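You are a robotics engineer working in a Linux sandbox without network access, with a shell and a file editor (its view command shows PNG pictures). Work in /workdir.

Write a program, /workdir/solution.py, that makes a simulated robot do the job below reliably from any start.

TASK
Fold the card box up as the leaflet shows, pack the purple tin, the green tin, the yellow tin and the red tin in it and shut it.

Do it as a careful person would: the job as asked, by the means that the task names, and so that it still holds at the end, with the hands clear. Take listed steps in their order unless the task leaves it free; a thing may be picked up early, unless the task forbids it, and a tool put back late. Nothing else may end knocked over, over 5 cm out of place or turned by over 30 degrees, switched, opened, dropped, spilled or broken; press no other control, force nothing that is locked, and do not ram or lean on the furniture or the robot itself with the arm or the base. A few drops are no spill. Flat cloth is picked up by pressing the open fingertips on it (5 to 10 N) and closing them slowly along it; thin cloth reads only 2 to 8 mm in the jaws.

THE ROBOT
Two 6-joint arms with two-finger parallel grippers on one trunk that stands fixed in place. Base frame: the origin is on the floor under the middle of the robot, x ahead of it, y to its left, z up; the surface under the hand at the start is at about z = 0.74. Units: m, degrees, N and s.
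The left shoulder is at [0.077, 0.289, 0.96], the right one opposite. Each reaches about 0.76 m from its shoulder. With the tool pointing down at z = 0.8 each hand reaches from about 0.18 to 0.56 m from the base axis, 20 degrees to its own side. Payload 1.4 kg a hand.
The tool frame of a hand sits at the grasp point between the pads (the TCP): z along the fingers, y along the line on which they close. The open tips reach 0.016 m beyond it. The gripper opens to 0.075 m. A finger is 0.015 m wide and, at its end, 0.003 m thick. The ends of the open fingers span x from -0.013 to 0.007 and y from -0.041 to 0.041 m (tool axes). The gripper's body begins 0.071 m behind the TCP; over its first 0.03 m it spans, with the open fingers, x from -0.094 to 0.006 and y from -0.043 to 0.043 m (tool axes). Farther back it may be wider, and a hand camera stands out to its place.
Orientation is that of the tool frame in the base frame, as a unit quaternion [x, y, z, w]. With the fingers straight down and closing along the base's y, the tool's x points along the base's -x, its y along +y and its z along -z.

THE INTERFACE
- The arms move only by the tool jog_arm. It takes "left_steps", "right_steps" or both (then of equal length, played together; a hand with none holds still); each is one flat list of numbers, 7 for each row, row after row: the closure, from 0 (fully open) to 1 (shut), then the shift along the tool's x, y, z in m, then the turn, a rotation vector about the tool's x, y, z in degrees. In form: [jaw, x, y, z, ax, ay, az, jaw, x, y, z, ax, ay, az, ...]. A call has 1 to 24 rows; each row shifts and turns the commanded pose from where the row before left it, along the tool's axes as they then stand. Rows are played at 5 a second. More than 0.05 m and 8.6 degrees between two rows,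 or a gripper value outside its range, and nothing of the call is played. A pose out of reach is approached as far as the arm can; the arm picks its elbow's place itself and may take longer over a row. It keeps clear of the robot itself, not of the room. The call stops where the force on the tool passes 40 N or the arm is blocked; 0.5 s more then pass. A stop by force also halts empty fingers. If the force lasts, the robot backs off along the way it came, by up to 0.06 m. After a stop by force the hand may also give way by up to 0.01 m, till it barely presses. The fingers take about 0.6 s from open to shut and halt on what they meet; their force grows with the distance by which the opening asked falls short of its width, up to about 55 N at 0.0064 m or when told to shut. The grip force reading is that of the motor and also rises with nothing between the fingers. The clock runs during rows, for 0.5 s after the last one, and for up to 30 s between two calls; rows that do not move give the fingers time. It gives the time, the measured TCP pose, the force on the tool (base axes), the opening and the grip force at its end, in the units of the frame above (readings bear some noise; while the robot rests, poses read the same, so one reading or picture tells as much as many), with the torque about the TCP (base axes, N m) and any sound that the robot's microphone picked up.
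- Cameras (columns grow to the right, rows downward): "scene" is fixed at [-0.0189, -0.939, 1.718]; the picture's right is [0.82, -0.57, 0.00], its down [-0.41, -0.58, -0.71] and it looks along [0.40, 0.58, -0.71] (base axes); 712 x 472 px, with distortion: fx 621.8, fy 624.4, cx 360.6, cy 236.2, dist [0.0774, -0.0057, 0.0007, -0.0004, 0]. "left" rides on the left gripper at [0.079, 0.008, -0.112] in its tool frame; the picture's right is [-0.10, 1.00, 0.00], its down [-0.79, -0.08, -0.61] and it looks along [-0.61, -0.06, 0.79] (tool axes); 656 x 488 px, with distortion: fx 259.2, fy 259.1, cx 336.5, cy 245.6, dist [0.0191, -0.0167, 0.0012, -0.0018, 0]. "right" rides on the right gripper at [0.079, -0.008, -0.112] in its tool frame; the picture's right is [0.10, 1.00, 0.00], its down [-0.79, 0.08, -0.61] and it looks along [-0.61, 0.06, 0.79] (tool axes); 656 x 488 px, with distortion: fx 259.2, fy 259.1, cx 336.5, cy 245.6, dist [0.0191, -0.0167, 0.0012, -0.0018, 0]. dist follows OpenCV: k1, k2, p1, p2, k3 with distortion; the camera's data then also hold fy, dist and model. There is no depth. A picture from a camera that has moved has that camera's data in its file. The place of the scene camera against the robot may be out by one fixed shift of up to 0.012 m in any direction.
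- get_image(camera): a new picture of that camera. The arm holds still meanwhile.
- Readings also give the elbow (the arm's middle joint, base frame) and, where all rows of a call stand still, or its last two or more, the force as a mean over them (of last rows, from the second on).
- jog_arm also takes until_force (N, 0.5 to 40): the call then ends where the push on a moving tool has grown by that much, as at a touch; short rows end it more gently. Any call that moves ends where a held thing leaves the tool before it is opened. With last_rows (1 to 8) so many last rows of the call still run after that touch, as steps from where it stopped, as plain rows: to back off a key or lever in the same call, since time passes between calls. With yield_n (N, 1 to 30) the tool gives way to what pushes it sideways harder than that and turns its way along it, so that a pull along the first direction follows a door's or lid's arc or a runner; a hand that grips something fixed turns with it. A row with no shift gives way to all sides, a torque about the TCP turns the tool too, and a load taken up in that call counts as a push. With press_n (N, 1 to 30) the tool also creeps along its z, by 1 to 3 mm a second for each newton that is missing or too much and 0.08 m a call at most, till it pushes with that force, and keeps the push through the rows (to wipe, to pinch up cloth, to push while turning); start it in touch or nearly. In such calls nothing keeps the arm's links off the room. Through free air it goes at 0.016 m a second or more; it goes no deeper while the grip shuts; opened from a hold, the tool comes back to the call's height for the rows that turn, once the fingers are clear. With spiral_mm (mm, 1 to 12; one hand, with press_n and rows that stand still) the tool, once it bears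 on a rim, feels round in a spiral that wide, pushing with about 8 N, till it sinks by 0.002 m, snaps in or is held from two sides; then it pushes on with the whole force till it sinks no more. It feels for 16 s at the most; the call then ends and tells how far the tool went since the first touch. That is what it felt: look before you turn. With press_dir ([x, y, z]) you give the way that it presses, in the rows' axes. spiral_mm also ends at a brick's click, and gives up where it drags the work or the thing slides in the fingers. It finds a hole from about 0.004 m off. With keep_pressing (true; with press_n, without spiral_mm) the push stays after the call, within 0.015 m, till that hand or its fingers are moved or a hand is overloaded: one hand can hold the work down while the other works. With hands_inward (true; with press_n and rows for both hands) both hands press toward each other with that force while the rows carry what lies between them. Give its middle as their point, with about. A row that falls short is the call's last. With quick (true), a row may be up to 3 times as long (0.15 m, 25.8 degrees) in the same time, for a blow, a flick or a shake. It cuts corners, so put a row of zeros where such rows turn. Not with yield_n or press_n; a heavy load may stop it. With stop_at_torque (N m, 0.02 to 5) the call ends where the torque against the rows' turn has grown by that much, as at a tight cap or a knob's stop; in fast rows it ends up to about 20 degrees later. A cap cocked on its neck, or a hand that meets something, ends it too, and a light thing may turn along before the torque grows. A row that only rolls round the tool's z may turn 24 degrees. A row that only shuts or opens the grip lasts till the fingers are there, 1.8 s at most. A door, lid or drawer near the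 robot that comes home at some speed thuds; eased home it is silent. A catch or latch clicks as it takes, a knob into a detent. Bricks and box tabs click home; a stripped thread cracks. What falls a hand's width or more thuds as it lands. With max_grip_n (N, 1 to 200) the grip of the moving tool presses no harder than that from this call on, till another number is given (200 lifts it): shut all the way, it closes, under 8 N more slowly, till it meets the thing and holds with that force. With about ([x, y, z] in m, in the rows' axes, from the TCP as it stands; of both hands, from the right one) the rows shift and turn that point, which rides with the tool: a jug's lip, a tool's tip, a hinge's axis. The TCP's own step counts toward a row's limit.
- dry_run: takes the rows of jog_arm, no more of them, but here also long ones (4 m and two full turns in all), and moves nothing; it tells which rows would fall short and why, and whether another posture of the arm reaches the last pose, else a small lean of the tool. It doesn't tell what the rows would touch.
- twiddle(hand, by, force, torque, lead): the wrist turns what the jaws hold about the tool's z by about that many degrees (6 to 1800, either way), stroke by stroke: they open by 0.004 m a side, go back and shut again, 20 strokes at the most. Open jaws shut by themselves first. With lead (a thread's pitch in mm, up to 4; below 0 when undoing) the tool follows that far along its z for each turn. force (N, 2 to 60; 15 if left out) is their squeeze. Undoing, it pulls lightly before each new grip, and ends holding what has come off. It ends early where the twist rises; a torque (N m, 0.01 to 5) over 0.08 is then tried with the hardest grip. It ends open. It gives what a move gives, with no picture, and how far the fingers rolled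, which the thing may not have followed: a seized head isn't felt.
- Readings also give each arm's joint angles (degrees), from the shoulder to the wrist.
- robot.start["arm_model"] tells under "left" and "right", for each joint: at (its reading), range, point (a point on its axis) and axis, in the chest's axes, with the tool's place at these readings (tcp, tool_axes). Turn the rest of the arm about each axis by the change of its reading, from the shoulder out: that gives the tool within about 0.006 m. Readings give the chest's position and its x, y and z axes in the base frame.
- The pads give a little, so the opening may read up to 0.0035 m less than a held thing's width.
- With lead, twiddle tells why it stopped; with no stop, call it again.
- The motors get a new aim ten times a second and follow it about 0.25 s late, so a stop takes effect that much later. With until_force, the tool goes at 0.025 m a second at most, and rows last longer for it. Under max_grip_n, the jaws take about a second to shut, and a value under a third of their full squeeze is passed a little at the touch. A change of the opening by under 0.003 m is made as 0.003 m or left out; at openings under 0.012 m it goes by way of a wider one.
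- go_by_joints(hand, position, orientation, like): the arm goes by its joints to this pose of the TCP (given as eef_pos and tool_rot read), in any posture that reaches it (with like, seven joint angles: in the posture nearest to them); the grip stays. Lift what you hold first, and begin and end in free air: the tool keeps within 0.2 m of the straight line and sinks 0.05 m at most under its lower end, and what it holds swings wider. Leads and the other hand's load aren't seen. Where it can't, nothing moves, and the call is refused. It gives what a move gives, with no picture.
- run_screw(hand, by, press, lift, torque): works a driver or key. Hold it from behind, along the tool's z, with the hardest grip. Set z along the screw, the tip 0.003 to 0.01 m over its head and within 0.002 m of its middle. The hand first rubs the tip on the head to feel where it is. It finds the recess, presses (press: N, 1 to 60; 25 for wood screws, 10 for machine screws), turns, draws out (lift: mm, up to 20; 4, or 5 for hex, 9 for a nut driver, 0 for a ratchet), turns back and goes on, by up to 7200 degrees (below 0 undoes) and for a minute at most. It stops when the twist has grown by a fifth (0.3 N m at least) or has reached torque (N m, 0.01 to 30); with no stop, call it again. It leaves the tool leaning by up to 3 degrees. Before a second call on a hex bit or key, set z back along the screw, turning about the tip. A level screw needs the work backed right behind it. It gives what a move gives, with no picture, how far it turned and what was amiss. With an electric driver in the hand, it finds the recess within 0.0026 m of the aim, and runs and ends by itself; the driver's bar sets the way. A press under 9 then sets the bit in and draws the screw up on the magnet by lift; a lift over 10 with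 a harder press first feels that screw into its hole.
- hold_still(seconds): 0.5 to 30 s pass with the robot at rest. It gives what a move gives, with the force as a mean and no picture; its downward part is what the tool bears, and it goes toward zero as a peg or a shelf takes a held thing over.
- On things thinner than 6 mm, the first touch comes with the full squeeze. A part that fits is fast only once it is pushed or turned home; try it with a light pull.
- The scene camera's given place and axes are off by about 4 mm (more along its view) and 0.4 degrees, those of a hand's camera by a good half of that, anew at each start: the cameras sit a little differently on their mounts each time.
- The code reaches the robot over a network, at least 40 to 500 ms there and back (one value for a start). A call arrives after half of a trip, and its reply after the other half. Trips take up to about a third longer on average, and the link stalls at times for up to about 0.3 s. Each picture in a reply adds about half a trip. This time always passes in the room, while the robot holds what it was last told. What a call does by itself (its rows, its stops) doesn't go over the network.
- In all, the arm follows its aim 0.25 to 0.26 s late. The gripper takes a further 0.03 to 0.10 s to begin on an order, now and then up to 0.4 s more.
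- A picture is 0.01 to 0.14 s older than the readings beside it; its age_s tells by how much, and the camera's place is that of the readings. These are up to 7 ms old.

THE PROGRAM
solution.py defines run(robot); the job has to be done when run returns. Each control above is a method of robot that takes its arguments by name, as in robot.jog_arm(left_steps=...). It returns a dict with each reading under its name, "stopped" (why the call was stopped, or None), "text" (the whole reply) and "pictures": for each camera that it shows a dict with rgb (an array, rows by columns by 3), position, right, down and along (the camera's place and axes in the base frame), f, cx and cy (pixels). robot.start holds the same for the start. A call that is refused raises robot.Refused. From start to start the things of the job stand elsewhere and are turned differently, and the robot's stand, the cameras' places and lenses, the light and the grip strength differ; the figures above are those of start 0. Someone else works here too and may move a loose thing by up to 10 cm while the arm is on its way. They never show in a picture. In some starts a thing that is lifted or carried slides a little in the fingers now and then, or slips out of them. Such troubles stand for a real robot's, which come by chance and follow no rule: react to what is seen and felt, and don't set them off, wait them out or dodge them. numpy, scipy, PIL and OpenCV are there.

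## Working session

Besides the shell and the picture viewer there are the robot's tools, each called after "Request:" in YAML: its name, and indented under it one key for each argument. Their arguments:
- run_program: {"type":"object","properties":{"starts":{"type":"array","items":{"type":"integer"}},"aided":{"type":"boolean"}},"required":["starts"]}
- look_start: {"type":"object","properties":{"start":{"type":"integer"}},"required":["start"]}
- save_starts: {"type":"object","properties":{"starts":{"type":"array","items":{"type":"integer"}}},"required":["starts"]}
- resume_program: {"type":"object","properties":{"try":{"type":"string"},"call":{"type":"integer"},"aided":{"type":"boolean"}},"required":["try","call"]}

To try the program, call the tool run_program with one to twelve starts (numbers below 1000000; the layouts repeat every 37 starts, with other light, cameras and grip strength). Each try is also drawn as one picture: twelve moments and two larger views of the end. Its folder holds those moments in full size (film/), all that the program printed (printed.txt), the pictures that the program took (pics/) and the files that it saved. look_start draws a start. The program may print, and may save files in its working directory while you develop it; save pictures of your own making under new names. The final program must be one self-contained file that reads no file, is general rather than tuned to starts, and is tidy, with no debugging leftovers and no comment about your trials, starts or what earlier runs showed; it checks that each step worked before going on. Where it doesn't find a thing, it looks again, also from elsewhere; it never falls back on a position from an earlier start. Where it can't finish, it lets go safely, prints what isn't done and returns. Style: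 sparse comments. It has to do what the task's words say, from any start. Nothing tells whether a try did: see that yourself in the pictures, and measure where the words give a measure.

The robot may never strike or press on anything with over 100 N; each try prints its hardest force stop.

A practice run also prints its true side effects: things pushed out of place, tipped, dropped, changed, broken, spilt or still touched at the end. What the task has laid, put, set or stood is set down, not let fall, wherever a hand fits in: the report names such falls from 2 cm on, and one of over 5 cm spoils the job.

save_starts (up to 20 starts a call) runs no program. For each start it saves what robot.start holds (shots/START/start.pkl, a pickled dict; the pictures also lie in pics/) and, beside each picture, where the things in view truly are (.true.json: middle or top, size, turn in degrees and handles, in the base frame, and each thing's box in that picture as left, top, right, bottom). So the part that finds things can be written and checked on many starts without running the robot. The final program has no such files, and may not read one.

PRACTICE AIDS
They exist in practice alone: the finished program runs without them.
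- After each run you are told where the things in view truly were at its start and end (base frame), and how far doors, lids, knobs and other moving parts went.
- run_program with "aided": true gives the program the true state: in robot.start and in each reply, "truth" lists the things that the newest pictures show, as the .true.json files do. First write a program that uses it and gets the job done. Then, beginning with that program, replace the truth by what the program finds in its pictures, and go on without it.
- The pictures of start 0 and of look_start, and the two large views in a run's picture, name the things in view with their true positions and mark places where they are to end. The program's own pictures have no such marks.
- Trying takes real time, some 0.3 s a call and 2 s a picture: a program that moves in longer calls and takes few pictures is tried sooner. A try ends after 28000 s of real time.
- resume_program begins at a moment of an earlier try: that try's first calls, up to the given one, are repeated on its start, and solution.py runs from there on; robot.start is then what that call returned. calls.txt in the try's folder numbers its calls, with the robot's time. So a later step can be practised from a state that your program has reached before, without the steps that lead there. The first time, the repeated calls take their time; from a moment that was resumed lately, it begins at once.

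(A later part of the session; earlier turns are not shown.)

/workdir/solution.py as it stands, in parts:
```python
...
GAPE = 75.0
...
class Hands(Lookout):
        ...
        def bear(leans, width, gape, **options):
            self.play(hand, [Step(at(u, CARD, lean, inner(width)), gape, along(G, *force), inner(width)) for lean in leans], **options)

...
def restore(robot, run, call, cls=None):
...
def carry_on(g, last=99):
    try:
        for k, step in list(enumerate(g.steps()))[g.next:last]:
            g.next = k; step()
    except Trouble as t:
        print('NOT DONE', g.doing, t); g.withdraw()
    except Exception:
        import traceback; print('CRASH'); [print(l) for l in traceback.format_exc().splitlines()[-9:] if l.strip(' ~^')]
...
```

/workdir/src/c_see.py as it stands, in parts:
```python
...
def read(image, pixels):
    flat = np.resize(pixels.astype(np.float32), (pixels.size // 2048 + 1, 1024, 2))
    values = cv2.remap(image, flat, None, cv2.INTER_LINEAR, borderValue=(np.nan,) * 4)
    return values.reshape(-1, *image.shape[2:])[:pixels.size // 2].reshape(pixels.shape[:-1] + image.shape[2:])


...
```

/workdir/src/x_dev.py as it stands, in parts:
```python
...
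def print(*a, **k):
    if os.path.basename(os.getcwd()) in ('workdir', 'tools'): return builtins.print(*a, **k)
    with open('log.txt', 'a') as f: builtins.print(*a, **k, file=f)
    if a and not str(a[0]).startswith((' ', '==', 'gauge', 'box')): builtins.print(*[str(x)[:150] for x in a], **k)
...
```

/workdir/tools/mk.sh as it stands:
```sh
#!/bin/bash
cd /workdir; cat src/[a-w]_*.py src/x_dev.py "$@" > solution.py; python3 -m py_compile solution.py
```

```bash
cd /workdir; cat src/c_see.py
```

```text
def within(outline, points):
    corners = np.array(outline, float)
    out = (np.roll(corners, -1, 0) - corners)[:, ::-1] * [1, -1]
    return (points[..., :2] @ out.T < (corners * out).sum(1)).all(-1)


def rims():
    """Points along each panel's outline, the way out of the panel at them, and whether the card is cut there or creased."""
    rows = []
    for index, (name, panel) in enumerate(PANELS.items()):
        corners = np.array(panel.outline, float)
        joined = [other.outline for key, other in PANELS.items() if other.parent == name or key == panel.parent]
        for a, b in zip(corners, np.roll(corners, -1, 0)):
            count, out = int(norm(b - a) / 8), (b - a)[::-1] * [1, -1] / norm(b - a)
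            for point in a + np.outer(np.arange(count) + 0.5, b - a) / max(count, 1):
                tab = name == 'inner' and out[1] > 0.9 and 31 < abs(point[0]) < 64
                rows.append((index, *point + [0, 2.8 * tab], CARD / 2, *out, 0, not any(within(other, point + 2 * out) for other in joined)))
    rows = np.array(rows)
    return rows[:, 0].astype(int), rows[:, 1:4], rows[:, 4:7], rows[:, 7] > 0


OWNER, RIM, OUTWARD, CUT = rims()
# Of each rim point, in the picture: the edge of the broad face, the way out, the cut's width, what lies behind it, how squarely it is seen.
Outline = namedtuple('Outline', 'pixels normals cut seen on_table slant')
Fit = namedtuple('Fit', 'box camera covariance seen matched')


def moved_by(names):
    return np.isin(list(PANELS), family(*names))[OWNER]


def unit(v):
    return v / (norm(v, axis=-1, keepdims=True) + 1e-9)


def panel_poses(box, camera):
    return inv(camera)[..., None, :, :] @ np.stack(np.broadcast_arrays(*map(box.panel, PANELS)), -3)


def rim_points(panels):
    """In the camera's frame: the rim points, the way out, and the normal of the inner face."""
    x, y, z, origin = np.moveaxis(panels[..., OWNER, :3, :], -1, 0)
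    return origin + x * RIM[:, :1] + y * RIM[:, 1:2] + z * RIM[:, 2:], x * OUTWARD[:, :1] + y * OUTWARD[:, 1:2], z


def first_hit(panels, ends):
    """How far along the ray to each rim point another panel comes, and which."""
    shares = []
    for index, (T, panel) in enumerate(zip(np.moveaxis(inv(panels), -3, 0), PANELS.values())):
        eye, rays = T[..., None, :3, 3], ends @ np.swapaxes(T[..., :3, :3], -1, -2)
        share = (CARD / 2 - eye[..., 2]) / (rays[..., 2] + 1e-9)
        inside = within(panel.outline, eye + share[..., None] * rays)
        shares.append(np.where(inside & (share > 0) & (OWNER != index), share, np.inf))
    return np.min(shares, 0), np.argmin(shares, 0)


class View:
    """What a camera sees from a pose, past the balls that stand for the arms."""

    def __init__(self, lens, pose, centres, top=None):
        self.lens, self.pose, self.top = lens, pose, top
        rows, columns = lens['rgb'].shape[:2]
        u, v = np.meshgrid((np.arange(2, columns, 4) - lens['cx']) / lens['f'], (np.arange(2, rows, 4) - lens['cy']) / lens['f'])
        centres = apply(inv(pose), centres)
        ratio = np.resize(RADII + np.where(abs(RADII - 13) < 2, 10, 3.5), len(centres)) / norm(centres, axis=1)
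        hidden = unit(np.dstack([u, v, np.ones_like(u)])) @ unit(centres[ratio < 0.9]).T > np.sqrt(1 - ratio[ratio < 0.9] ** 2)
        self.free = np.where(cv2.resize(hidden.any(-1).astype(np.uint8), (columns, rows)), np.nan, 1).astype(np.float32)

    @cached_property
    def logs(self):
        return np.log(cv2.GaussianBlur(self.lens['rgb'].astype(np.float32), (0, 0), 0.7) + 8) * self.free[..., None]

    @cached_property
    def warmth(self):
        """Tells card from table in any light."""
        return self.logs[..., 0] - self.logs[..., 2]

    @cached_property
    def light(self):
        return self.logs.mean(-1)

    def project(self, points):
        x, y = np.moveaxis(points[..., :2] / np.maximum(points[..., 2:], 1), -1, 0)
        k1, k2, p1, p2, k3 = self.lens['dist']
        r2 = np.minimum(x * x + y * y, 3.0)
        gain = 1 + r2 * (k1 + r2 * (k2 + r2 * k3))
        u, v = x * gain + 2 * p1 * x * y + p2 * (r2 + 2 * x * x), y * gain + p1 * (r2 + 2 * y * y) + 2 * p2 * x * y
        return np.stack([self.lens['f'] * u + self.lens['cx'], self.lens['fy'] * v + self.lens['cy']], -1)

    def outline(self, box, camera):
        panels = panel_poses(box, camera)
        points, out, up = rim_points(panels)
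        inner = (points * up).sum(-1) < 0
        near = np.where(inner[..., None], up, -up) * CARD / 2
        pixels = self.project(points + near)
        normals = unit(self.project(points + near + np.cross(up, out)) - pixels)[..., ::-1] * [1, -1]
        normals *= np.sign(((self.project(points + near + out) - pixels) * normals).sum(-1, keepdims=True))
        cut = np.maximum(((self.project(points - near) - pixels) * normals).sum(-1), 0)
        depth = norm(points, axis=-1)
        covered = first_hit(panels, points + near - out)[0] < 1
        share, behind = first_hit(panels, points + 3 * out)
        alike = abs((np.take_along_axis(panels[..., :3, 2], behind[..., None], -2) * up).sum(-1)) > 0.9
        merged = ((share - 1) * depth < 6) & (alike | inner | ((share - 1) * depth < -6))
        seen = ~covered & ~merged & (points[..., 2] > 40) & np.isfinite(read(self.free, pixels))
        on_table = np.isinf(share)
        if self.top is not None:
            rays = (points + 5 * out) @ camera[:3, :3].T
            spots = camera[:2, 3] + rays[..., :2] * (TABLE - camera[2, 3]) / np.minimum(rays[..., 2:], -1e-3)
            on_table &= ((spots > self.top[0]) & (spots < self.top[1])).all(-1)
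        return Outline(pixels, normals, cut, seen, on_table, abs((points * up).sum(-1)) / depth)

    def strength(self, outline, offsets):
        """How much the picture looks like the card's edge, at these offsets across the outline. Not a number where hidden."""
        pixels, normals, cut, _, on_table, _ = (part[outline.seen] for part in outline)
        along_edge = normals[:, None, None, ::-1] * [1, -1] * np.array([-4.5, -1.5, 1.5, 4.5])[:, None]

        def band(image, *distances, gather=np.mean):
            spots = [pixels[:, None] + normals[:, None] * (offsets + np.reshape(d, (-1, 1)))[..., None] for d in distances]
            return np.mean([gather(read(image, spot[:, :, None] + along_edge), -1) for spot in spots], 0)

        def step(at):
            change = abs(band(self.light, at - 1.5, at - 0.5) - band(self.light, at + 0.5, at + 1.5))
            return change ** 2 / (change ** 2 + 0.12 ** 2) * 0.8 + 0.2 * np.tanh(2 * change)

        inside, outside = band(self.warmth, -3, -1), band(self.warmth, cut + 1, cut + 3)
        beside = np.minimum(band(self.light, -2), band(self.light, cut + 2) + 0.3 * on_table[:, None])
        dark = np.clip((beside - band(self.light, 0.35 * cut, 0.65 * cut, gather=np.min) - 0.04) / 0.35, -0.3, 1.2)
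        share = np.clip(cut * np.broadcast_to(CUT, outline.seen.shape)[outline.seen] / 2 - 0.4, 0, 0.75)[:, None]
        shade = (1 - share) * (step(0) + step(cut)) / 2 + share * dark
        return np.where(on_table[:, None], 0.4 * shade + 0.6 * np.clip((inside - outside) / 0.55, -0.5, 1), 0.8 * shade)


def read(image, pixels):
    flat = np.resize(pixels.astype(np.float32), (pixels.size // 2048 + 1, 1024, 2))
    values = cv2.remap(image, flat, None, cv2.INTER_LINEAR, borderValue=(np.nan,) * 4)
    return values.reshape(-1, *image.shape[2:])[:pixels.size // 2].reshape(pixels.shape[:-1] + image.shape[2:])


def varied(box, camera, names, z):
    """The box and the camera with changes: of the camera's pose, of the box's place, of the named angles."""
    turned = Rotation.from_rotvec(z[..., 3:6], degrees=True).as_matrix()
    error = shift(*z.T[:3])
    error[..., :3, :3] = turned
    pose = box.pose @ shift(z[..., 6], z[..., 7]) @ rz(z[..., 8])
    return Box(pose, box.angles | {name: box.angles[name] + z[..., 9 + i] for i, name in enumerate(names)}), camera @ error


def slopes(view, box, camera, names, z, outline):
    """How far each point of the outline moves across it with each change."""
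    points = rim_points(panel_poses(*varied(box, camera, names, z + 0.01 * np.eye(len(z) + 1, len(z)))))[0]
    pixels = view.project(points[:, outline.seen])
    return ((pixels[:-1] - pixels[-1]) * outline.normals[outline.seen]).sum(-1).T / 0.01


def sound(fit, least, points=slice(None), share=0.5):
    return fit is not None and fit.matched[points].sum() >= max(least, share * fit.seen[points].sum())


def fit_box(view, box, spreads, doubts, without=()):
    """Draws the model's outline to the edges in the picture. Spreads are those of the camera's pose and the box's place."""
    names = list(doubts)
    spread = np.r_[spreads, list(doubts.values())] + 1e-3
    z, used = np.zeros(len(spread)), ~moved_by(without)
    for scale in (1, 0.6, 0.35, 0.2, 0.1, 0.04, 0, 0):
        outline = view.outline(*varied(box, view.pose, names, z))
        outline = outline._replace(seen=outline.seen & used)
        if outline.seen.sum() < 12:
            return None
        J = slopes(view, box, view.pose, names, z, outline)
        doubt = np.minimum(np.hypot(scale * norm(J * spread, axis=1), 1.2), 20)
        offsets = np.linspace(-2, 2, 33) * doubt[:, None]
        strength = view.strength(outline, offsets)
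        hidden = np.isnan(strength[:, 16])
        best = np.argmax(np.nan_to_num(strength) * np.exp(-(offsets / doubt[:, None]) ** 2 / 8), 1)[:, None]
        found, strength = (np.take_along_axis(a, best, 1)[:, 0] for a in (offsets, np.nan_to_num(strength)))
        change = np.zeros(len(z))
        for _ in range(4):
            miss = (found - J @ change) / doubt
            weight = np.clip(strength - 0.15, 0, 1) / (1 + miss ** 2) ** 2 / doubt ** 2 * ~hidden
            H = J.T @ (J * weight[:, None]) + np.diag(spread ** -2)
            change = np.linalg.solve(H, J.T @ (weight * found) - z / spread ** 2)
        z += change
    covariance = inv(H)
    seen, matched = np.zeros((2, len(RIM)), bool)
    seen[outline.seen], matched[outline.seen] = ~hidden, (strength > 0.3) & (abs(miss) < 1.2)
    return Fit(*varied(box, view.pose, names, z), covariance, seen, matched)


def scan(view, box, camera, angles, without):
    """Of rows of angles for some creases, those that the picture bears out best."""
    outline = view.outline(box.but(angles), camera)
    outline = outline._replace(seen=outline.seen & ~moved_by(without))
    strength = view.strength(outline, np.array([[-1.2, 0, 1.2]])).max(1)
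    evidence = np.zeros(outline.seen.shape)
    evidence[outline.seen] = np.nan_to_num(strength - np.where(outline.on_table[outline.seen], 0.35, 0.22))
    # All edges of a panel that is seen edge on fall on one line.
    best = np.argmax(np.where(evidence > 0, np.clip(outline.slant / 0.12, 0.35, 1), 1) * evidence @ np.where(CUT, 1, 0.3))
    return {name: row[best] for name, row in angles.items()}


# A shape to look for: points on its outline, the way out at them, and a tone that is higher inside than outside.
Shape = namedtuple('Shape', 'points outward tone')
# Each tin's hue, how far it may be off, and the least saturation.
HUES = {'purple': (46, 38, 0.12), 'green': (237, 32, 0.12), 'yellow': (283, 19, 0.35), 'red': (351, 24, 0.25)}


def straight(a, b, outward, count):
    return np.linspace(a, b, count), np.tile(outward, (count, 1))


def box_shape(box, view):
    points, outward, _ = rim_points(panel_poses(box, box.pose))
    panels, V = panel_poses(box, view.pose), inv(view.pose) @ box.pose
    on_rim = np.isinf(first_hit(panels, apply(V, points + 4 * outward))[0]) & (first_hit(panels, apply(V, points - outward))[0] > 1)
    return Shape(points[on_rim][::2], outward[on_rim][::2], lambda logs: (logs[..., 0] - logs[..., 2]) / 0.45)


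def leaflet_shape():
    edges = [straight([0, -205, 0], [0, 205, 0], [0, 0, -1], 40)] + [straight([0, 210 * s, 10], [0, 210 * s, 120], [0, s, 0], 12) for s in (-1, 1)]
    return Shape(*(apply(ry(LEAFLET_LEAN), np.vstack(part)) for part in zip(*edges)), lambda logs: logs.mean(-1) / 0.5)


def edge_shape(half):
    return Shape(*straight([0, -half, 0], [0, half, 0], [1, 0, 0], 40), lambda logs: (logs[..., 2] - logs[..., 0]) / 0.6)


def tin_shape(colour):
    def tone(logs):
        hue, leeway, least = HUES[colour]
        red, blue = logs[..., 0] - logs[..., 1] - 0.04, logs[..., 2] - logs[..., 1] + 0.07
        off = abs((atan(blue, red) - hue + 180) % 360 - 180)
        likeness = np.clip(np.minimum((leeway - off) / 7, (np.hypot(red, blue) - least) / 0.15), 0, 1)
        return cv2.morphologyEx(np.nan_to_num(likeness), cv2.MORPH_CLOSE, np.ones((5, 5), np.uint8)) + 0 * likeness

    around = np.arange(0, 360, 15)
    outward = np.c_[cos(around), sin(around), 0 * around]
    return Shape(TIN_RADIUS * outward + [0, 0, TIN_HEIGHT - 3], outward, tone)


def locate(views, shape, guess, spans, steps=(10, 3)):
    """Searches so far along x and y and in turn from a guess, in ever finer steps. Gives the best pose and its score."""
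    tones = [shape.tone(view.logs) for view in views]
    for step in steps:
        sizes = np.array([step, step, step / 3])
        x, y, turned = (a[:, 0] for a in grid(*(np.arange(-n, n + 1) * size for n, size in zip(np.ceil(spans / sizes), sizes))))
        poses, scores = shift(x, y) @ guess @ rz(turned), []
        for view, tone in zip(views, tones):
            parts = np.array_split(inv(view.pose) @ poses, 1 + len(poses) * len(shape.points) // 100000)
            pairs = ([read(tone, view.project(apply(part, shape.points + d * shape.outward))) for d in (-step, step)] for part in parts)
            scores.append(np.concatenate([np.nansum(np.clip(a - b, -0.3, 1) - 0.3, 1) for a, b in pairs]))
        scores = norm(np.maximum(scores, 0), axis=0) + 0.01 * np.sum(scores, 0)
        guess, spans = poses[np.argmax(scores)], np.minimum(spans, 1.5 * sizes)
    return guess, scores.max() / len(shape.points)
```

```bash
cd /workdir; cat src/e_eyes.py
```

```text
# The way, in the tool's axes, in which the camera has a clear view past the fingers.
GAZE = np.array([-0.235, 0, 0.972])
RAW_CAMERA, CAMERA, PLACE = [10] * 3 + [2.5] * 3, [2] * 3 + [0.5] * 3, [5, 5, 2]
Sighting = namedtuple('Sighting', 'hand q box weight place lens')


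class Lookout(Rig):
    """Finds the things, calibrates the arms on the flat blank and keeps track of the box."""

    def __init__(self, robot):
        super().__init__(robot)
        self.sightings, self.places, self.top, self.doing = [], [], None, 'find the things'

    def view(self, hand, q=None, lens=None):
        arm, other = self.arms[hand], self.arms[OTHER[hand]]
        q = arm.links if q is None else q
        return View(lens or arm.lens, arm.camera(q), np.vstack([arm.balls(q, arm.width), other.balls(other.links, other.width)]), self.top)

    def picture(self, hand):
        return self.view(hand, lens=self.call('get_image', camera=hand)['pictures'][hand])

    def sights(self, hand, targets, distances):
        """Joint angles in easy reach at which the hand's camera has one of the targets in plain view."""
        arm = self.arms[hand]
        index, roll, tilt, toward, far = (a[:, 0] for a in grid(range(len(targets)), range(-180, 180, 30), [12, 30, 45], range(0, 360, 45), distances))
        poses = placed(shift(*np.array(targets)[index].T) @ ori(roll, tilt, toward), arm.mount[:3, 3] + far[:, None] * GAZE)
        score = self.rate(hand, poses[:, None], GAPE, rise=0)
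        return arm.solve(poses[(score > 0.9) & (apply(poses, TIP)[:, 2] > TABLE + 45)])[0]

    def find_blank(self):
        guess = shift(390, -100, TABLE)
        for attempt in range(4):
            views = {hand: self.picture(hand) for hand in HANDS}
            places = [locate([view], box_shape(Box(guess), view), guess, (200, 260, 45), (15, 5))[0] for view in views.values()]
            fits = [fit_box(view, Box(place), RAW_CAMERA + [0] * 3, {}) for view, place in zip(views.values(), places)]
            best = np.argmax([fit.matched.sum() * sound(fit, 1) if fit else 0 for fit in fits])
            if sound(fits[best], 85):
                self.box, self.places = Box(places[best]), [places[best]]
                for hand in (HANDS[best], HANDS[1 - best]):
                    self.calibrate(hand, views[hand].lens)
                return
            for hand, arm in self.arms.items():
                self.move(hand, shift(z=20) @ arm.goal @ rz(20 * (-1) ** attempt * (attempt + 1) * SIDE[hand]))
        raise Trouble('found no flat box')

    def survey(self):
        """Looks at the blank in postures as unlike as may be."""
        x, y = self.box.pose[:2, 3]
        self.fixtures.update(leaflet=leaflet_solid(shift(x + 130, y, TABLE)), wall=wall_solid(min(y - 350, -450)))
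        for hand in ('right', 'left'):
            arm, taken = self.arms[hand], len(self.sightings)
            targets = apply(self.box.pose, [(0, y + 70 * SIDE[hand], 0) for y in (-70, 30)])
            options = self.sights(hand, targets, [230, 310])
            tried, scale = [arm.q], np.array([2, 2, 2, 1, 1, 0.6])
            while len(self.sightings) < taken + 7 and len(tried) < 12 and len(options):
                i = np.argmax(cdist(options * scale, tried * scale).min(1))
                q, options = options[i], np.delete(options, i, 0)
                view = self.view(hand, q)
                if view.outline(self.box, view.pose).seen.sum() > 90:
                    tried.append(q)
                    with suppress(Trouble):
                        self.go(hand, arm.true(q))
                        self.calibrate(hand, self.picture(hand).lens)
            if len(self.sightings) < taken + 4:
                raise Trouble(f'the {hand} camera lost the flat box')

    def look_around(self):
        """Finds the leaflet, the table's edges and the tins."""
        x, y = self.box.pose[:2, 3]
        views = [View(s.lens, self.arms[s.hand].camera(s.q), self.arms[s.hand].balls(s.q, GAPE)) for s in self.sightings]
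        for hand in HANDS:
            self.park(hand)
        scene = self.call('get_image', camera='scene')['pictures']['scene']
        wide = views + [View(scene, camera_pose(scene), np.vstack([arm.balls(arm.q, arm.width) for arm in self.arms.values()]))]
        foot = self.seek('leaflet', wide, leaflet_shape(), shift(x + 200, y, TABLE), (120, 180, 12), (10, 3))
        # The table reaches at least as far as the blank.
        blank = apply(self.box.pose, RIM)
        edges = []
        for heading, least in ((180, x - 130), (-90, blank[:, 1].min() + 20), (90, blank[:, 1].max() + 40)):
            axis = heading % 180 // 90
            guess = shift(*((least, y) if axis == 0 else (x, least)), TABLE) @ rz(heading) @ shift(80)
            pose, score = locate(wide, edge_shape(150 if axis else 280), guess, (130 * (1 - axis), 130 * axis, 0))
            print('  edge', heading, pose[:2, 3].round(), '%.2f' % score)  #d
            edges.append(pose[axis, 3] if score > 0.15 else least)
        self.top = np.array([edges[:2], (foot[0, 3], edges[2])])
        self.fixtures.update(leaflet=leaflet_solid(foot), wall=wall_solid(edges[1] - 20))
        views += self.glance(np.array([foot[0, 3] - 130, edges[2] - 70, TABLE]))
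        for colour in HUES:
            self.find_tin(colour, views)

    def calibrate(self, hand, lens):
        arm = self.arms[hand]
        view = self.view(hand, lens=lens)
        fit = fit_box(view, self.box, RAW_CAMERA + [0] * 3, {})
        if not sound(fit, 70):
            place = locate([view], box_shape(self.box, view), self.box.pose, (130, 130, 30))[0]
            fit = fit_box(view, Box(place), RAW_CAMERA + [0] * 3, {})
            if not sound(fit, 70):
                return
            if norm((place - self.box.pose)[:2, 3]) > 25:
                self.box = Box(place)
                self.places.append(place)
        weight = np.linalg.cholesky(inv(fit.covariance[:6, :6] + np.diag([1.0] * 3 + [0.17 ** 2] * 3))).T
        self.sightings.append(Sighting(hand, arm.q.copy(), inv(fit.camera) @ fit.box.pose, weight, len(self.places) - 1, lens))

        def unpack(z):
            return dict(zip(HANDS, z[:36].reshape(2, 18))), np.array(self.places) @ shift(z[36::3], z[37::3]) @ rz(z[38::3])

        def residual(z):
            cal, places = unpack(z)
            misses = [s.weight @ untwist(s.box @ inv(places[s.place]) @ self.arms[s.hand].camera(s.q, cal[s.hand])) for s in self.sightings]
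            return np.concatenate([z[:36] / np.tile(CAL_SPREAD, 2)] + misses)

        guess = np.concatenate([self.arms[h].cal for h in HANDS] + [np.zeros(3 * len(self.places))])
        z = least_squares(residual, guess, loss='soft_l1', f_scale=2.0, x_scale=np.r_[CAL_SPREAD, CAL_SPREAD, [5, 5, 1] * len(self.places)], max_nfev=8).x
        print('  cal', hand, fit.matched.sum(), fit.seen.sum(), untwist(inv(view.pose) @ fit.camera).round(1), 'rms %.2f' % residual(z)[36:].std())  #d
        cal, places = unpack(z)
        self.box.pose, self.places = places[-1], list(places)
        for arm in self.arms.values():
            arm.cal = cal[arm.hand]

    def glance(self, target):
        """A picture of a place from as steep above as may be, if there is one to be had."""
        hand = 'left' if target[1] > -80 else 'right'
        arm, options = self.arms[hand], self.sights(hand, [target], [260, 330])
        if len(options) == 0:
            return []
        steepness = -unit(target - arm.camera(options)[:, :3, 3])[:, 2]
        self.go(hand, arm.true(options[np.argmax(steepness - norm(options - arm.q, axis=1) / 1000)]), GAPE)
        return [self.picture(hand)]

    def seek(self, what, views, shape, guess, spans, steps=(10, 3)):
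        """Finds a thing in the pictures at hand, or else in new ones from elsewhere."""
        views = list(views)
        for attempt in range(5):
            pose, score = locate(views, shape, guess, spans, steps) if views else (guess, 0)
            print('  seek', what, pose[:2, 3].round(), '%.2f' % score)  #d
            if score > 0.15 or attempt == 4:
                break
            views += self.glance(guess[:3, 3] + np.r_[spans[:2], 0] * [(0, 0.7, 0), (-0.3, 0, 0), (0, -0.6, 0), (0.4, 0.6, 0)][attempt])
        if score <= 0.15:
            raise Trouble('found no ' + what)
        return pose

    def find_tin(self, colour, views=()):
        self.tins.pop(colour, None)
        spans = np.r_[(self.top[1] - self.top[0]) / 2 + [30, 60], 0]
        self.tins[colour] = self.seek(colour + ' tin', views, tin_shape(colour), shift(*self.top.mean(0) + [30, 0], TABLE), spans, (7, 3))[:3, 3]

    def on_table(self, points, margin):
        return ((points[..., :2] > self.top[0] + margin) & (points[..., :2] < self.top[1] + [99, -margin])).all(-1)

    def doubts(self, loose=()):
        bent = [name for name, angle in self.box.angles.items() if angle or (name.endswith('ear') and self.box.angles[PANELS[name].parent] > 40)]
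        return {name: 3 for name in bent} | {name: 4 for name in loose}

    def accept(self, fit):
        self.box = Box(fit.box.pose, {name: max(float(angle), -40 if name.endswith('ear') else 0) for name, angle in fit.box.angles.items()})

    def refit(self, view, doubts, without=()):
        """Fits the box where it was, or where it has been moved to."""
        def worth(fit):
            return fit.matched.sum() - 0.4 * fit.seen.sum() if sound(fit, 15) else 0

        best = fit_box(view, self.box, CAMERA + PLACE, doubts, without)
        if sound(best, 25, share=0.76):
            return best
        wide = fit_box(view, self.box, CAMERA + [18, 18, 4], doubts, without)
        for pose in [locate([view], box_shape(self.box, view), self.box.pose, (130, 130, 30))[0]] + ([wide.box.pose] if wide else []):
            fit = fit_box(view, Box(pose, self.box.angles), CAMERA + PLACE, doubts, without)
            if worth(fit) > 1.1 * worth(best) + 4:
                best = fit
        return best

    def look(self, hand):
        """Looks at the box from where the hand is about to work. Gives the move that sets planned poses right."""
        view = self.picture(hand)
        fit = self.refit(view, self.doubts())
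        self.record('look', hand, view, fit)  #d
        if not sound(fit, 15):
            if fit and fit.matched.sum() < 0.4 * fit.seen.sum() > 16:
                raise Trouble('the box does not look as it did')
            return np.eye(4)
        if norm(apply(inv(self.box.pose) @ fit.box.pose, RIM) - RIM, axis=1).mean() > 14:
            self.box.pose = fit.box.pose
            raise Trouble('the box has been moved')
        error = view.pose @ inv(fit.camera) @ fit.box.pose @ inv(self.box.pose)
        tip = apply(self.arms[hand].pose, TIP) - [0, 0, 25]
        self.box.pose = fit.box.pose
        return placed(shift(*apply(error, tip)) @ rz(yaw_of(error)), tip)

    def vantage(self, names, tried):
        """The hand and posture from which these creases and the box's place would be measured best."""
        wanted = moved_by(names) if names else moved_by(['base'])
        target = rim_points(panel_poses(self.box, np.eye(4)))[0][wanted].mean(0)
        target += 0.25 * (self.box.pose[:3, 3] - target)
        doubts, rated = self.doubts(names) | {name: 30 for name in names}, []
        spread = np.r_[CAMERA, PLACE, list(doubts.values())]
        for hand, arm in self.arms.items():
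            options = self.sights(hand, [target], [210, 280])
            for q in np.random.default_rng(len(tried)).permutation(options)[:22]:
                view = self.view(hand, q)
                outline = view.outline(self.box, view.pose)
                J = slopes(view, self.box, view.pose, list(doubts), np.zeros(len(spread)), outline)
                weight = np.where(outline.on_table, 0.3, np.where(CUT & (outline.cut > 1.5), 0.2, 0.02))[outline.seen]
                left = np.sqrt(np.diag(inv(J.T @ (J * weight[:, None]) + np.diag(spread ** -2.0))))
                cost = sum(left[9 + list(doubts).index(name)] for name in names) / max(len(names), 1) + left[6:9].sum() / 3
                cost += 20 / (1 + np.sum(outline.seen & wanted & CUT)) + 200 / (1 + outline.seen.sum()) + norm(q - arm.q) / 250
                cost += 3 * np.clip(1 - np.median(outline.slant[wanted]) / 0.35, 0, 1) * bool(names)
                rated.append((cost + 5 * sum(norm(view.pose[:3, 3] - eye) < 100 for eye in tried), hand, q))
        if not rated:
            raise Trouble('found no place to look from')
        return min(rated, key=lambda option: option[0])[1:]

    def inspect(self, *scans):
        """Measures the box's place and some creases. Each scan gives rows of angles that these might have."""
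        names, tried, faint = [name for angles in scans for name in angles], [], []
        for _ in range(6):
            hand, q = self.vantage(names, tried)
            tried.append(self.arms[hand].camera(q)[:3, 3])
            try:
                self.go(hand, self.arms[hand].true(q))
            except Trouble:
                self.withdraw()
                continue
            view = self.picture(hand)
            fit = self.measure(view, scans)
            self.record('inspect', hand, view, fit, scans)  #d
            if sound(fit, 30) and all(sound(fit, 6, moved_by(angles), 0.4) for angles in scans):
                found = np.array([fit.box.angles[name] for name in names])
                if all(sound(fit, 6, moved_by(angles), 0.62) for angles in scans) or any(abs(found - earlier).max() < 5 for earlier in faint):
                    return self.accept(fit)
                faint.append(found)
        raise Trouble('could not make out the box')

    def measure(self, view, scans):
        names = [name for angles in scans for name in angles]
        steady = {name: doubt for name, doubt in self.doubts().items() if name not in names}
        fit = self.refit(view, steady, names)
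        if not sound(fit, 20):
            return None
        box = fit.box
        for i, angles in enumerate(scans):
            box = box.but(scan(view, box, fit.camera, angles, [name for later in scans[i + 1:] for name in later]))
        return fit_box(view, box, CAMERA + PLACE, self.doubts(names))
```

```bash
cd /workdir; ls runs | tail -8; sed -n '/near wing/,$p' runs/090_start31/log.txt | head -50 | cut -c1-170; grep -h -B3 "^  u " runs/074_start14/log.txt runs/087_start31/log.txt runs/088_start2/log.txt | grep -v "^--\|look" | cut -c1-150
```

```text
084_start8
085_start2
085_start31
086_start31
087_start31
088_start2
089_start31
090_start31
== fold the near wing
  plan start the near wing 1.33 cost 0.20 right
  v 0 facing -1 cant 12 most 32
  look #458 right 82/89 fix [-4.2  1.4 -0.7] d(1 -0 -0.1) top=92/88
  land right -5 F -0.6 -> -10.6 [-0.4 -1.5 -3. ]
  u -26.6 [70. 70. 70. 70. 70. 65. 47. 19.] d(1 -0 -0.1) front=89 top=88 fs=89
  inspect #478 right 190/222 14/13 fix [ 0.9 -0.5 -0.4] d(-0 -0 -0.1) nw=-1/0
  checkpoint 478 cpu 19
== fold the near wing
  plan start the near wing 1.32 cost 0.20 right
  v 0 facing -1 cant 12 most 32
  look #480 right 83/89 fix [-1.5 -0.2 -0.8] d(1 0 -0.1) front=84/89
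  land right -5 F -1.2 -> -8.9 [-0.7 -1.9 -3.1]
STOP right stopped in row 3 (right hand): the force on the tool passed its limit at 42 N (the readings are from after the stop); the commanded pose is now the measured on
  at call 496 ['perform1667', 'act1729', 'pry1278', 'bear1257'] q [  5.  31. 130.  24.   0. -77.] now [  6.  28. 133.  34.   8. -73.] trunk 9.97 F [-3. -3. -9.] w 26
fold the near wing: the right arm was stopped
  astray right True [ 0.8  0.9 -1.5  1.2  0.   0.4]
  astray right False [ 0.1  0.3 -0.1  0.2 -0.   0. ]
  astray left True [ 0.5  1.4 -1.2  0.2 -0.3 -0. ]
  astray left False [ 0.3  0.4 -0.5  0.4 -0.1  0.3]
  inspect #507 left 188/213 21/21 fix [ 2.  -2.7  1.8] d(-0 -1 0.2) nw=-1/1
  checkpoint 507 cpu 20
== fold the near wing
  plan start the near wing 1.33 cost 0.20 right
  v 0 facing -1 cant 12 most 32
  look #510 right 82/89 fix [-1.9 -0.3  0.8] d(1 -1 0.3) fbe=79/82
  land right -8 F -1.1 -> -11.8 [ 1.  -2.1 -4.7]
  u -28.0 [72. 72. 72. 72. 72. 66. 66. 37.  0.] d(1 -2 0.3) t1 
  inspect #532 right 184/224 15/15 fix [ 1.6 -1.7 -0. ] d(-1 -1 0.3) nw=-1/0
  checkpoint 532 cpu 22
== fold the near wing
  plan start the near wing 1.33 cost 0.20 right
  v 0 facing -1 cant 12 most 32
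  look #534 right 82/88 fix [-0.8 -0.5  0.9] d(0 -1 0.1) front=85/89
  land right -5 F -1.2 -> -4.9 [ 0.   0.  -4.1]
  u -26.8 [73. 73. 73. 72. 72. 59. 32.] d(0 -1 0.2) t1 
  inspect #553 right 211/243 21/21 fix [ 1.7 -0.3 -0.5] d(0 -2 0.1) nw=-2/0
  checkpoint 553 cpu 23
== fold the near wing
  plan start the near wing 1.33 cost 0.20 right
  v 0 facing -1 cant 12 most 32
  look #555 right 79/89 fix [-1.6 -2.   1. ] d(1 -1 0.2) 
  land right -5 F -1.1 -> -5.1 [ 0.9 -0.  -4.2]
  u -27.6 [74. 74. 74. 74. 74. 61. 37.  8.] d(1 -1 0.2) t1 
  inspect #575 right 219/241 21/21 fix [ 1.7 -1.2 -0.4] d(1 -1 0.0) nw=-2/0
  checkpoint 575 cpu 25
== fold the near wing
  plan start the near wing 1.33 cost 0.20 right
  v 0 facing -1 cant 12 most 32
  look #577 right 77/89 fix [-1.5 -0.2  1.4] d(1 -1 0.3) 
  v 47 facing -1 cant -12 most 37
  land right -2.5 F -0.4 -> -6.2 [-3.  -1.2  0.2]
  u -10.6 [69. 66. 66. 66. 65. 65. 64. 63. 62.] d(-6 -1 -1.0) ns=84 nfe=128 inner=37 top=11 fbe=-7 ffe=80
  v 0 facing -1 cant 0 most 32
  land right -2.5 F -1.4 -> -8.1 [ 1.  -0.9 -0.8]
  u -27.7 [69. 53.  0.] d(-1 -0 0.3) inner=96
  v 0 facing -1 cant 0 most 32
  land right -5 F -1.4 -> -13.4 [ 1.6 -0.9 -1.8]
  u -28.3 [65. 65. 64. 64. 62. 61. 59. 58.] d(-1 -1 0.2) inner=96 nw=54 top=83
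  v 0 facing -1 cant 0 most 32
  land right -8 F -1.1 -> -8.3 [ 1.5  1.7 -1.3]
  u -25.1 [66. 66. 65. 65. 64. 62. 60. 58.] d(2 -0 0.4) inner=96 fbe=84 fw=54
  v -25 facing 1 cant 12 most 32
  land right -5 F -0.6 -> -10.1 [ 4.2 -0.3 -1.1]
  u -25.9 [66. 66. 65. 64. 63. 62. 60. 58.] d(0 -1 -0.2) t2 top=83 tuck=54 fw=96
  v 0 facing 1 cant 0 most 32
  land right -2.5 F -0.3 -> -4.3 [3.9 0.4 0.4]
  u -14.5 [63. 63. 63. 62. 62. 60. 59. 39.  5.] d(-2 -0 -0.0) fs=12
  v 0 facing -1 cant 0 most 32
  land right -0.5 F -0.7 -> -4.8 [-0.1  0.   0.3]
  u -18.1 [64. 64. 64. 64. 63. 62. 62. 61. 60.] d(-2 -1 0.2) ns=44 fs=84
  v 15 facing -1 cant -12 most 37
  land right -0.5 F -0.4 -> -8.1 [-3.2 -1.3  2.9]
  u -21.0 [66. 65. 65. 65. 62. 58. 58. 58. 57. 55. 54.] d(1 -3 -0.5) top=10 inner=37
  v 0 facing 1 cant 0 most 32
  land right -5 F -1.2 -> -7.4 [-2.2 -1.9  1.4]
  u -20.6 [67. 67. 67. 67. 66. 65. 64. 63. 62.] d(-2 1 -0.1) fs=46
  v 0 facing -1 cant 0 most 27
  land right -0.5 F -1.4 -> -5.1 [ 0.6 -1.7  1.4]
  u -18.8 [66. 66. 65. 65. 64. 64. 63. 62.] d(-2 -0 -0.2) ns=38
  v 15 facing -1 cant -12 most 37
  land left -8 F -0.9 -> -4.6 [-0.6 -0.2 -4.5]
  u -19.5 [69. 65. 65. 64. 64. 64. 62. 62. 61. 60. 58.] d(-1 2 -0.2) top=10 inner=42 fs=88
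  v 15 facing -1 cant -12 most 37
  land left -8 F -1.2 -> -8.5 [-0.4 -0.4 -4.4]
  u -19.7 [65. 64. 64. 63. 62. 62. 60. 59. 57. 55. 52.] d(1 3 -0.0) inner=72
```

```bash
cd /workdir; head -5 runs/090_start31/calls.txt | cut -c1-200; python3 - <<'E'
import re,collections
L=open('/workdir/runs/090_start31/calls.txt').read().splitlines()
print(len(L)); print(L[100][:200]); print(L[456][:200]); print(L[-1][:200])
E
grep -h "checkpoint\|==" runs/087_start31/log.txt runs/089_start31/log.txt runs/090_start31/log.txt | tr '\n' ' ' | sed 's/fold the//g; s/checkpoint//g; s/  */ /g' | cut -c1-900; ls -la --time-style=full-iso runs/090_start31/at_* runs/087_start31/at_* | awk '{print $7,$9}' | cut -c1-8,19-60
```

```text
1 0.1 s get_image
2 0.3 s get_image
3 6.1 s jog_arm
4 6.2 s get_image
5 12.2 s jog_arm
625
101 228.4 s jog_arm
457 800.0 s jog_arm
625 1067.5 s get_image
 42 cpu 16 == far side 65 cpu 26 == far side 99 cpu 37 == near side 121 cpu 39 == near side 152 cpu 48 == inner 177 cpu 50 == inner 202 cpu 52 == near front ear 228 cpu 63 == far front ear 257 cpu 70 == front wall 296 cpu 89 == front wall 336 cpu 107 == front wall 375 cpu 215 == front wall 416 cpu 233 == front wall 455 cpu 320 336 cpu 10 == near back ear 374 cpu 5 == far back ear 402 cpu 8 == back wall 434 cpu 14 == lay the lid flat 456 cpu 17 == near wing 478 cpu 19 == near wing 507 cpu 20 == near wing 532 cpu 22 == near wing 553 cpu 23 == near wing 575 cpu 25 == near wing 598 cpu 26 == near wing 620 cpu 28 
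00:53:13 runs/087_start31/at_121.pkl
00:54:37 runs/087_start31/at_152.pkl
00:55:32 runs/087_start31/at_177.pkl
00:56:20 runs/087_start31/at_202.pkl
00:57:20 runs/087_start31/at_228.pkl
00:58:20 runs/087_start31/at_257.pkl
00:59:56 runs/087_start31/at_296.pkl
01:01:37 runs/087_start31/at_336.pkl
01:04:52 runs/087_start31/at_375.pkl
01:06:36 runs/087_start31/at_416.pkl
00:50:28 runs/087_start31/at_42.pkl
01:09:27 runs/087_start31/at_455.pkl
00:51:13 runs/087_start31/at_65.pkl
00:52:25 runs/087_start31/at_99.pkl
03:09:03 runs/090_start31/at_374.pkl
03:09:44 runs/090_start31/at_402.pkl
03:10:32 runs/090_start31/at_434.pkl
03:11:06 runs/090_start31/at_456.pkl
03:11:40 runs/090_start31/at_478.pkl
03:12:22 runs/090_start31/at_507.pkl
03:12:59 runs/090_start31/at_532.pkl
03:13:27 runs/090_start31/at_553.pkl
03:13:57 runs/090_start31/at_575.pkl
03:14:29 runs/090_start31/at_598.pkl
03:14:59 runs/090_start31/at_620.pkl
```

```bash
cd /workdir; tools/e <<'E'
cut('f', "        # Each new limit makes the jaws take up their slack.", "        print('  u %.1f' % u", '''        # The outer tip drags on the table till the hand leans enough. Each new limit makes the jaws take up their slack.
        widths = []  #d
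        for n, lean in enumerate(np.r_[-2.8, -2.7:2.5:0.45]):
            before = arm.width
            bear([lean] * 5, min(length - u, GAPE), 0, max_grip_n=11 + n % 2)
            widths.append(arm.width)  #d
            if before - 0.8 < arm.width < length - u - 1.5:
                break
        widths.append(0)  #d
        for n, lean in enumerate(np.arange(lean + 4.5, most + 2.4, 5)):
            before, force[0] = arm.width, -np.clip(lean + 1, 0, 5)
            force[2] -= 0.5 * np.clip(31 + arm.force[2], -6, 6)
            bear([lean - 3.3, lean - 1.6, lean, lean], arm.width, 0, max_grip_n=9.5 + n % 2 * 0.5)
            widths.append(arm.width)  #d
            if arm.width < before - 9:
                self.setbacks += lean < 20
                break
''')
E
cat > tmp/r.py <<'E'
def run(robot):
    g = restore(robot, '090_start31', 456); g.next = 9; carry_on(g)
E
tools/mk.sh tmp/r.py; sed -n '/def pry/,/def sweep/p' solution.py | sed -n 28,50p | cut -c1-120
```

```text
        u, v = apply(inv(G) @ arm.pose, inner(GAPE))[:2]
        force = np.array([0, 0, -20.0])
        for _ in range(2):
            bear([-2.8] * 3, GAPE, GAPE)
            force[2] -= np.clip(31 + arm.force[2], -10, 10)
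        # The outer tip drags on the table till the hand leans enough. Each new limit makes the jaws take up their slack
        widths = []  #d
        for n, lean in enumerate(np.r_[-2.8, -2.7:2.5:0.45]):
            before = arm.width
            bear([lean] * 5, min(length - u, GAPE), 0, max_grip_n=11 + n % 2)
            widths.append(arm.width)  #d
            if before - 0.8 < arm.width < length - u - 1.5:
                break
        widths.append(0)  #d
        for n, lean in enumerate(np.arange(lean + 4.5, most + 2.4, 5)):
            before, force[0] = arm.width, -np.clip(lean + 1, 0, 5)
            force[2] -= 0.5 * np.clip(31 + arm.force[2], -6, 6)
            bear([lean - 3.3, lean - 1.6, lean, lean], arm.width, 0, max_grip_n=9.5 + n % 2 * 0.5)
            widths.append(arm.width)  #d
            if arm.width < before - 9:
                self.setbacks += lean < 20
                break
        print('  u %.1f' % u, np.round(widths), self.state('scene'))  #d
```

Request:
resume_program:
  try: "090_start31"
  call: 456
  aided: true

```text
start 31: the program ran to its end; ended at 1414 s after 373 calls; force stops 0; side effects: none; picture: runs/091_start31/film.png
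truly, at the start (base frame, m): card box middle [0.394, -0.138, 0.741], turned 168.0 degrees; purple tin middle [0.28, 0.181, 0.75], turned 63.0 degrees; card box inside top [0.394, -0.14, 0.743], turned 168.0 degrees; green tin middle [0.373, 0.153, 0.75], turned -109.0 degrees; yellow tin middle [0.284, 0.063, 0.75], turned 9.0 degrees; red tin middle [0.506, 0.162, 0.75], turned -29.0 degrees; card box right side middle [0.285, -0.115, 0.741], turned to 0.0 degrees (shut 90.0, open 0.0); card box right back ear middle [0.261, -0.224, 0.741], turned to 0.0 degrees (shut 90.0, open 0.0); card box right front ear middle [0.309, -0.005, 0.741], turned to -0.0 degrees (shut 90.0, open 0.0); card box back wall middle [0.371, -0.248, 0.741], turned to -0.0 degrees (shut 90.0, open 0.0); card box front wall middle [0.418, -0.028, 0.741], turned to -0.0 degrees (shut 90.0, open 0.0); card box wall top middle [0.424, 0.0, 0.741], turned to -0.0 degrees (shut 90.0, open 0.0); card box inner wall middle [0.43, 0.028, 0.741], turned to -0.0 degrees (shut 90.0, open 0.0); card box left side middle [0.504, -0.162, 0.741], turned to 0.0 degrees (shut 90.0, open 0.0); card box right lid wing middle [0.248, -0.335, 0.741], turned to 0.0 degrees (shut 90.0, open 0.0); card box left back ear middle [0.48, -0.271, 0.741], turned to 0.0 degrees (shut 90.0, open 0.0)
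truly, at the end (base frame, m): card box middle [0.407, 0.012, 0.741], turned 174.0 degrees; purple tin middle [0.28, 0.181, 0.75], turned 63.0 degrees; card box inside top [0.407, 0.011, 0.743], turned 174.0 degrees; green tin middle [0.373, 0.153, 0.75], turned -109.0 degrees; yellow tin middle [0.284, 0.063, 0.75], turned 9.0 degrees; red tin middle [0.506, 0.162, 0.75], turned -29.0 degrees; card box wall top middle [0.417, 0.095, 0.793], turned to 87.7 degrees (shut 90.0, open 0.0); card box front wall middle [0.417, 0.099, 0.767], turned to 89.4 degrees (shut 90.0, open 0.0); card box inner wall middle [0.416, 0.091, 0.768], turned to 91.5 degrees (shut 90.0, open 0.0); card box right side middle [0.321, 0.022, 0.767], turned to 89.0 degrees (shut 90.0, open 0.0); card box left side middle [0.494, 0.002, 0.767], turned to 89.1 degrees (shut 90.0, open 0.0); card box right lid wing middle [0.302, -0.198, 0.771], turned to 94.0 degrees (shut 90.0, open 0.0); card box right back ear middle [0.339, -0.068, 0.767], turned to 80.6 degrees (shut 90.0, open 0.0); card box left back ear middle [0.456, -0.081, 0.767], turned to 82.0 degrees (shut 90.0, open 0.0); card box lid middle [0.383, -0.205, 0.751], turned to -1.0 degrees (shut 90.0, open 0.0); card box lid flap middle [0.372, -0.297, 0.775], turned to 55.1 degrees (shut 90.0, open 0.0)
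truly, parts that move: card box right side turns from 90 (shut) to 0 (open) degrees: 0 at the start, 0 to 90 on the way, 89 at the end; card box right back ear turns from 90 (shut) to 0 (open) degrees: 0 at the start, -7 to 148.6 on the way, 80.6 at the end; card box right front ear turns from 90 (shut) to 0 (open) degrees: -0 at the start, -0 to 90.3 on the way, 89.6 at the end; card box back wall turns from 90 (shut) to 0 (open) degrees: -0 at the start, -0 to 89.5 on the way, 4.8 at the end; card box front wall turns from 90 (shut) to 0 (open) degrees: -0 at the start, -0 to 90.5 on the way, 89.4 at the end; card box wall top turns from 90 (shut) to 0 (open) degrees: -0 at the start, -0 to 92.3 on the way, 87.7 at the end; card box inner wall turns from 90 (shut) to 0 (open) degrees: -0 at the start, -0 to 91.5 on the way, 91.5 at the end; card box left side turns from 90 (shut) to 0 (open) degrees: 0 at the start, 0 to 89.8 on the way, 89.1 at the end
STOP right stopped in row 4 (right hand): the arm was blocked (hand on something outside); the commanded pose is now the measured one
fold the far wing: the right arm was stopped
NOT DONE fold the back wall it did not work out
```

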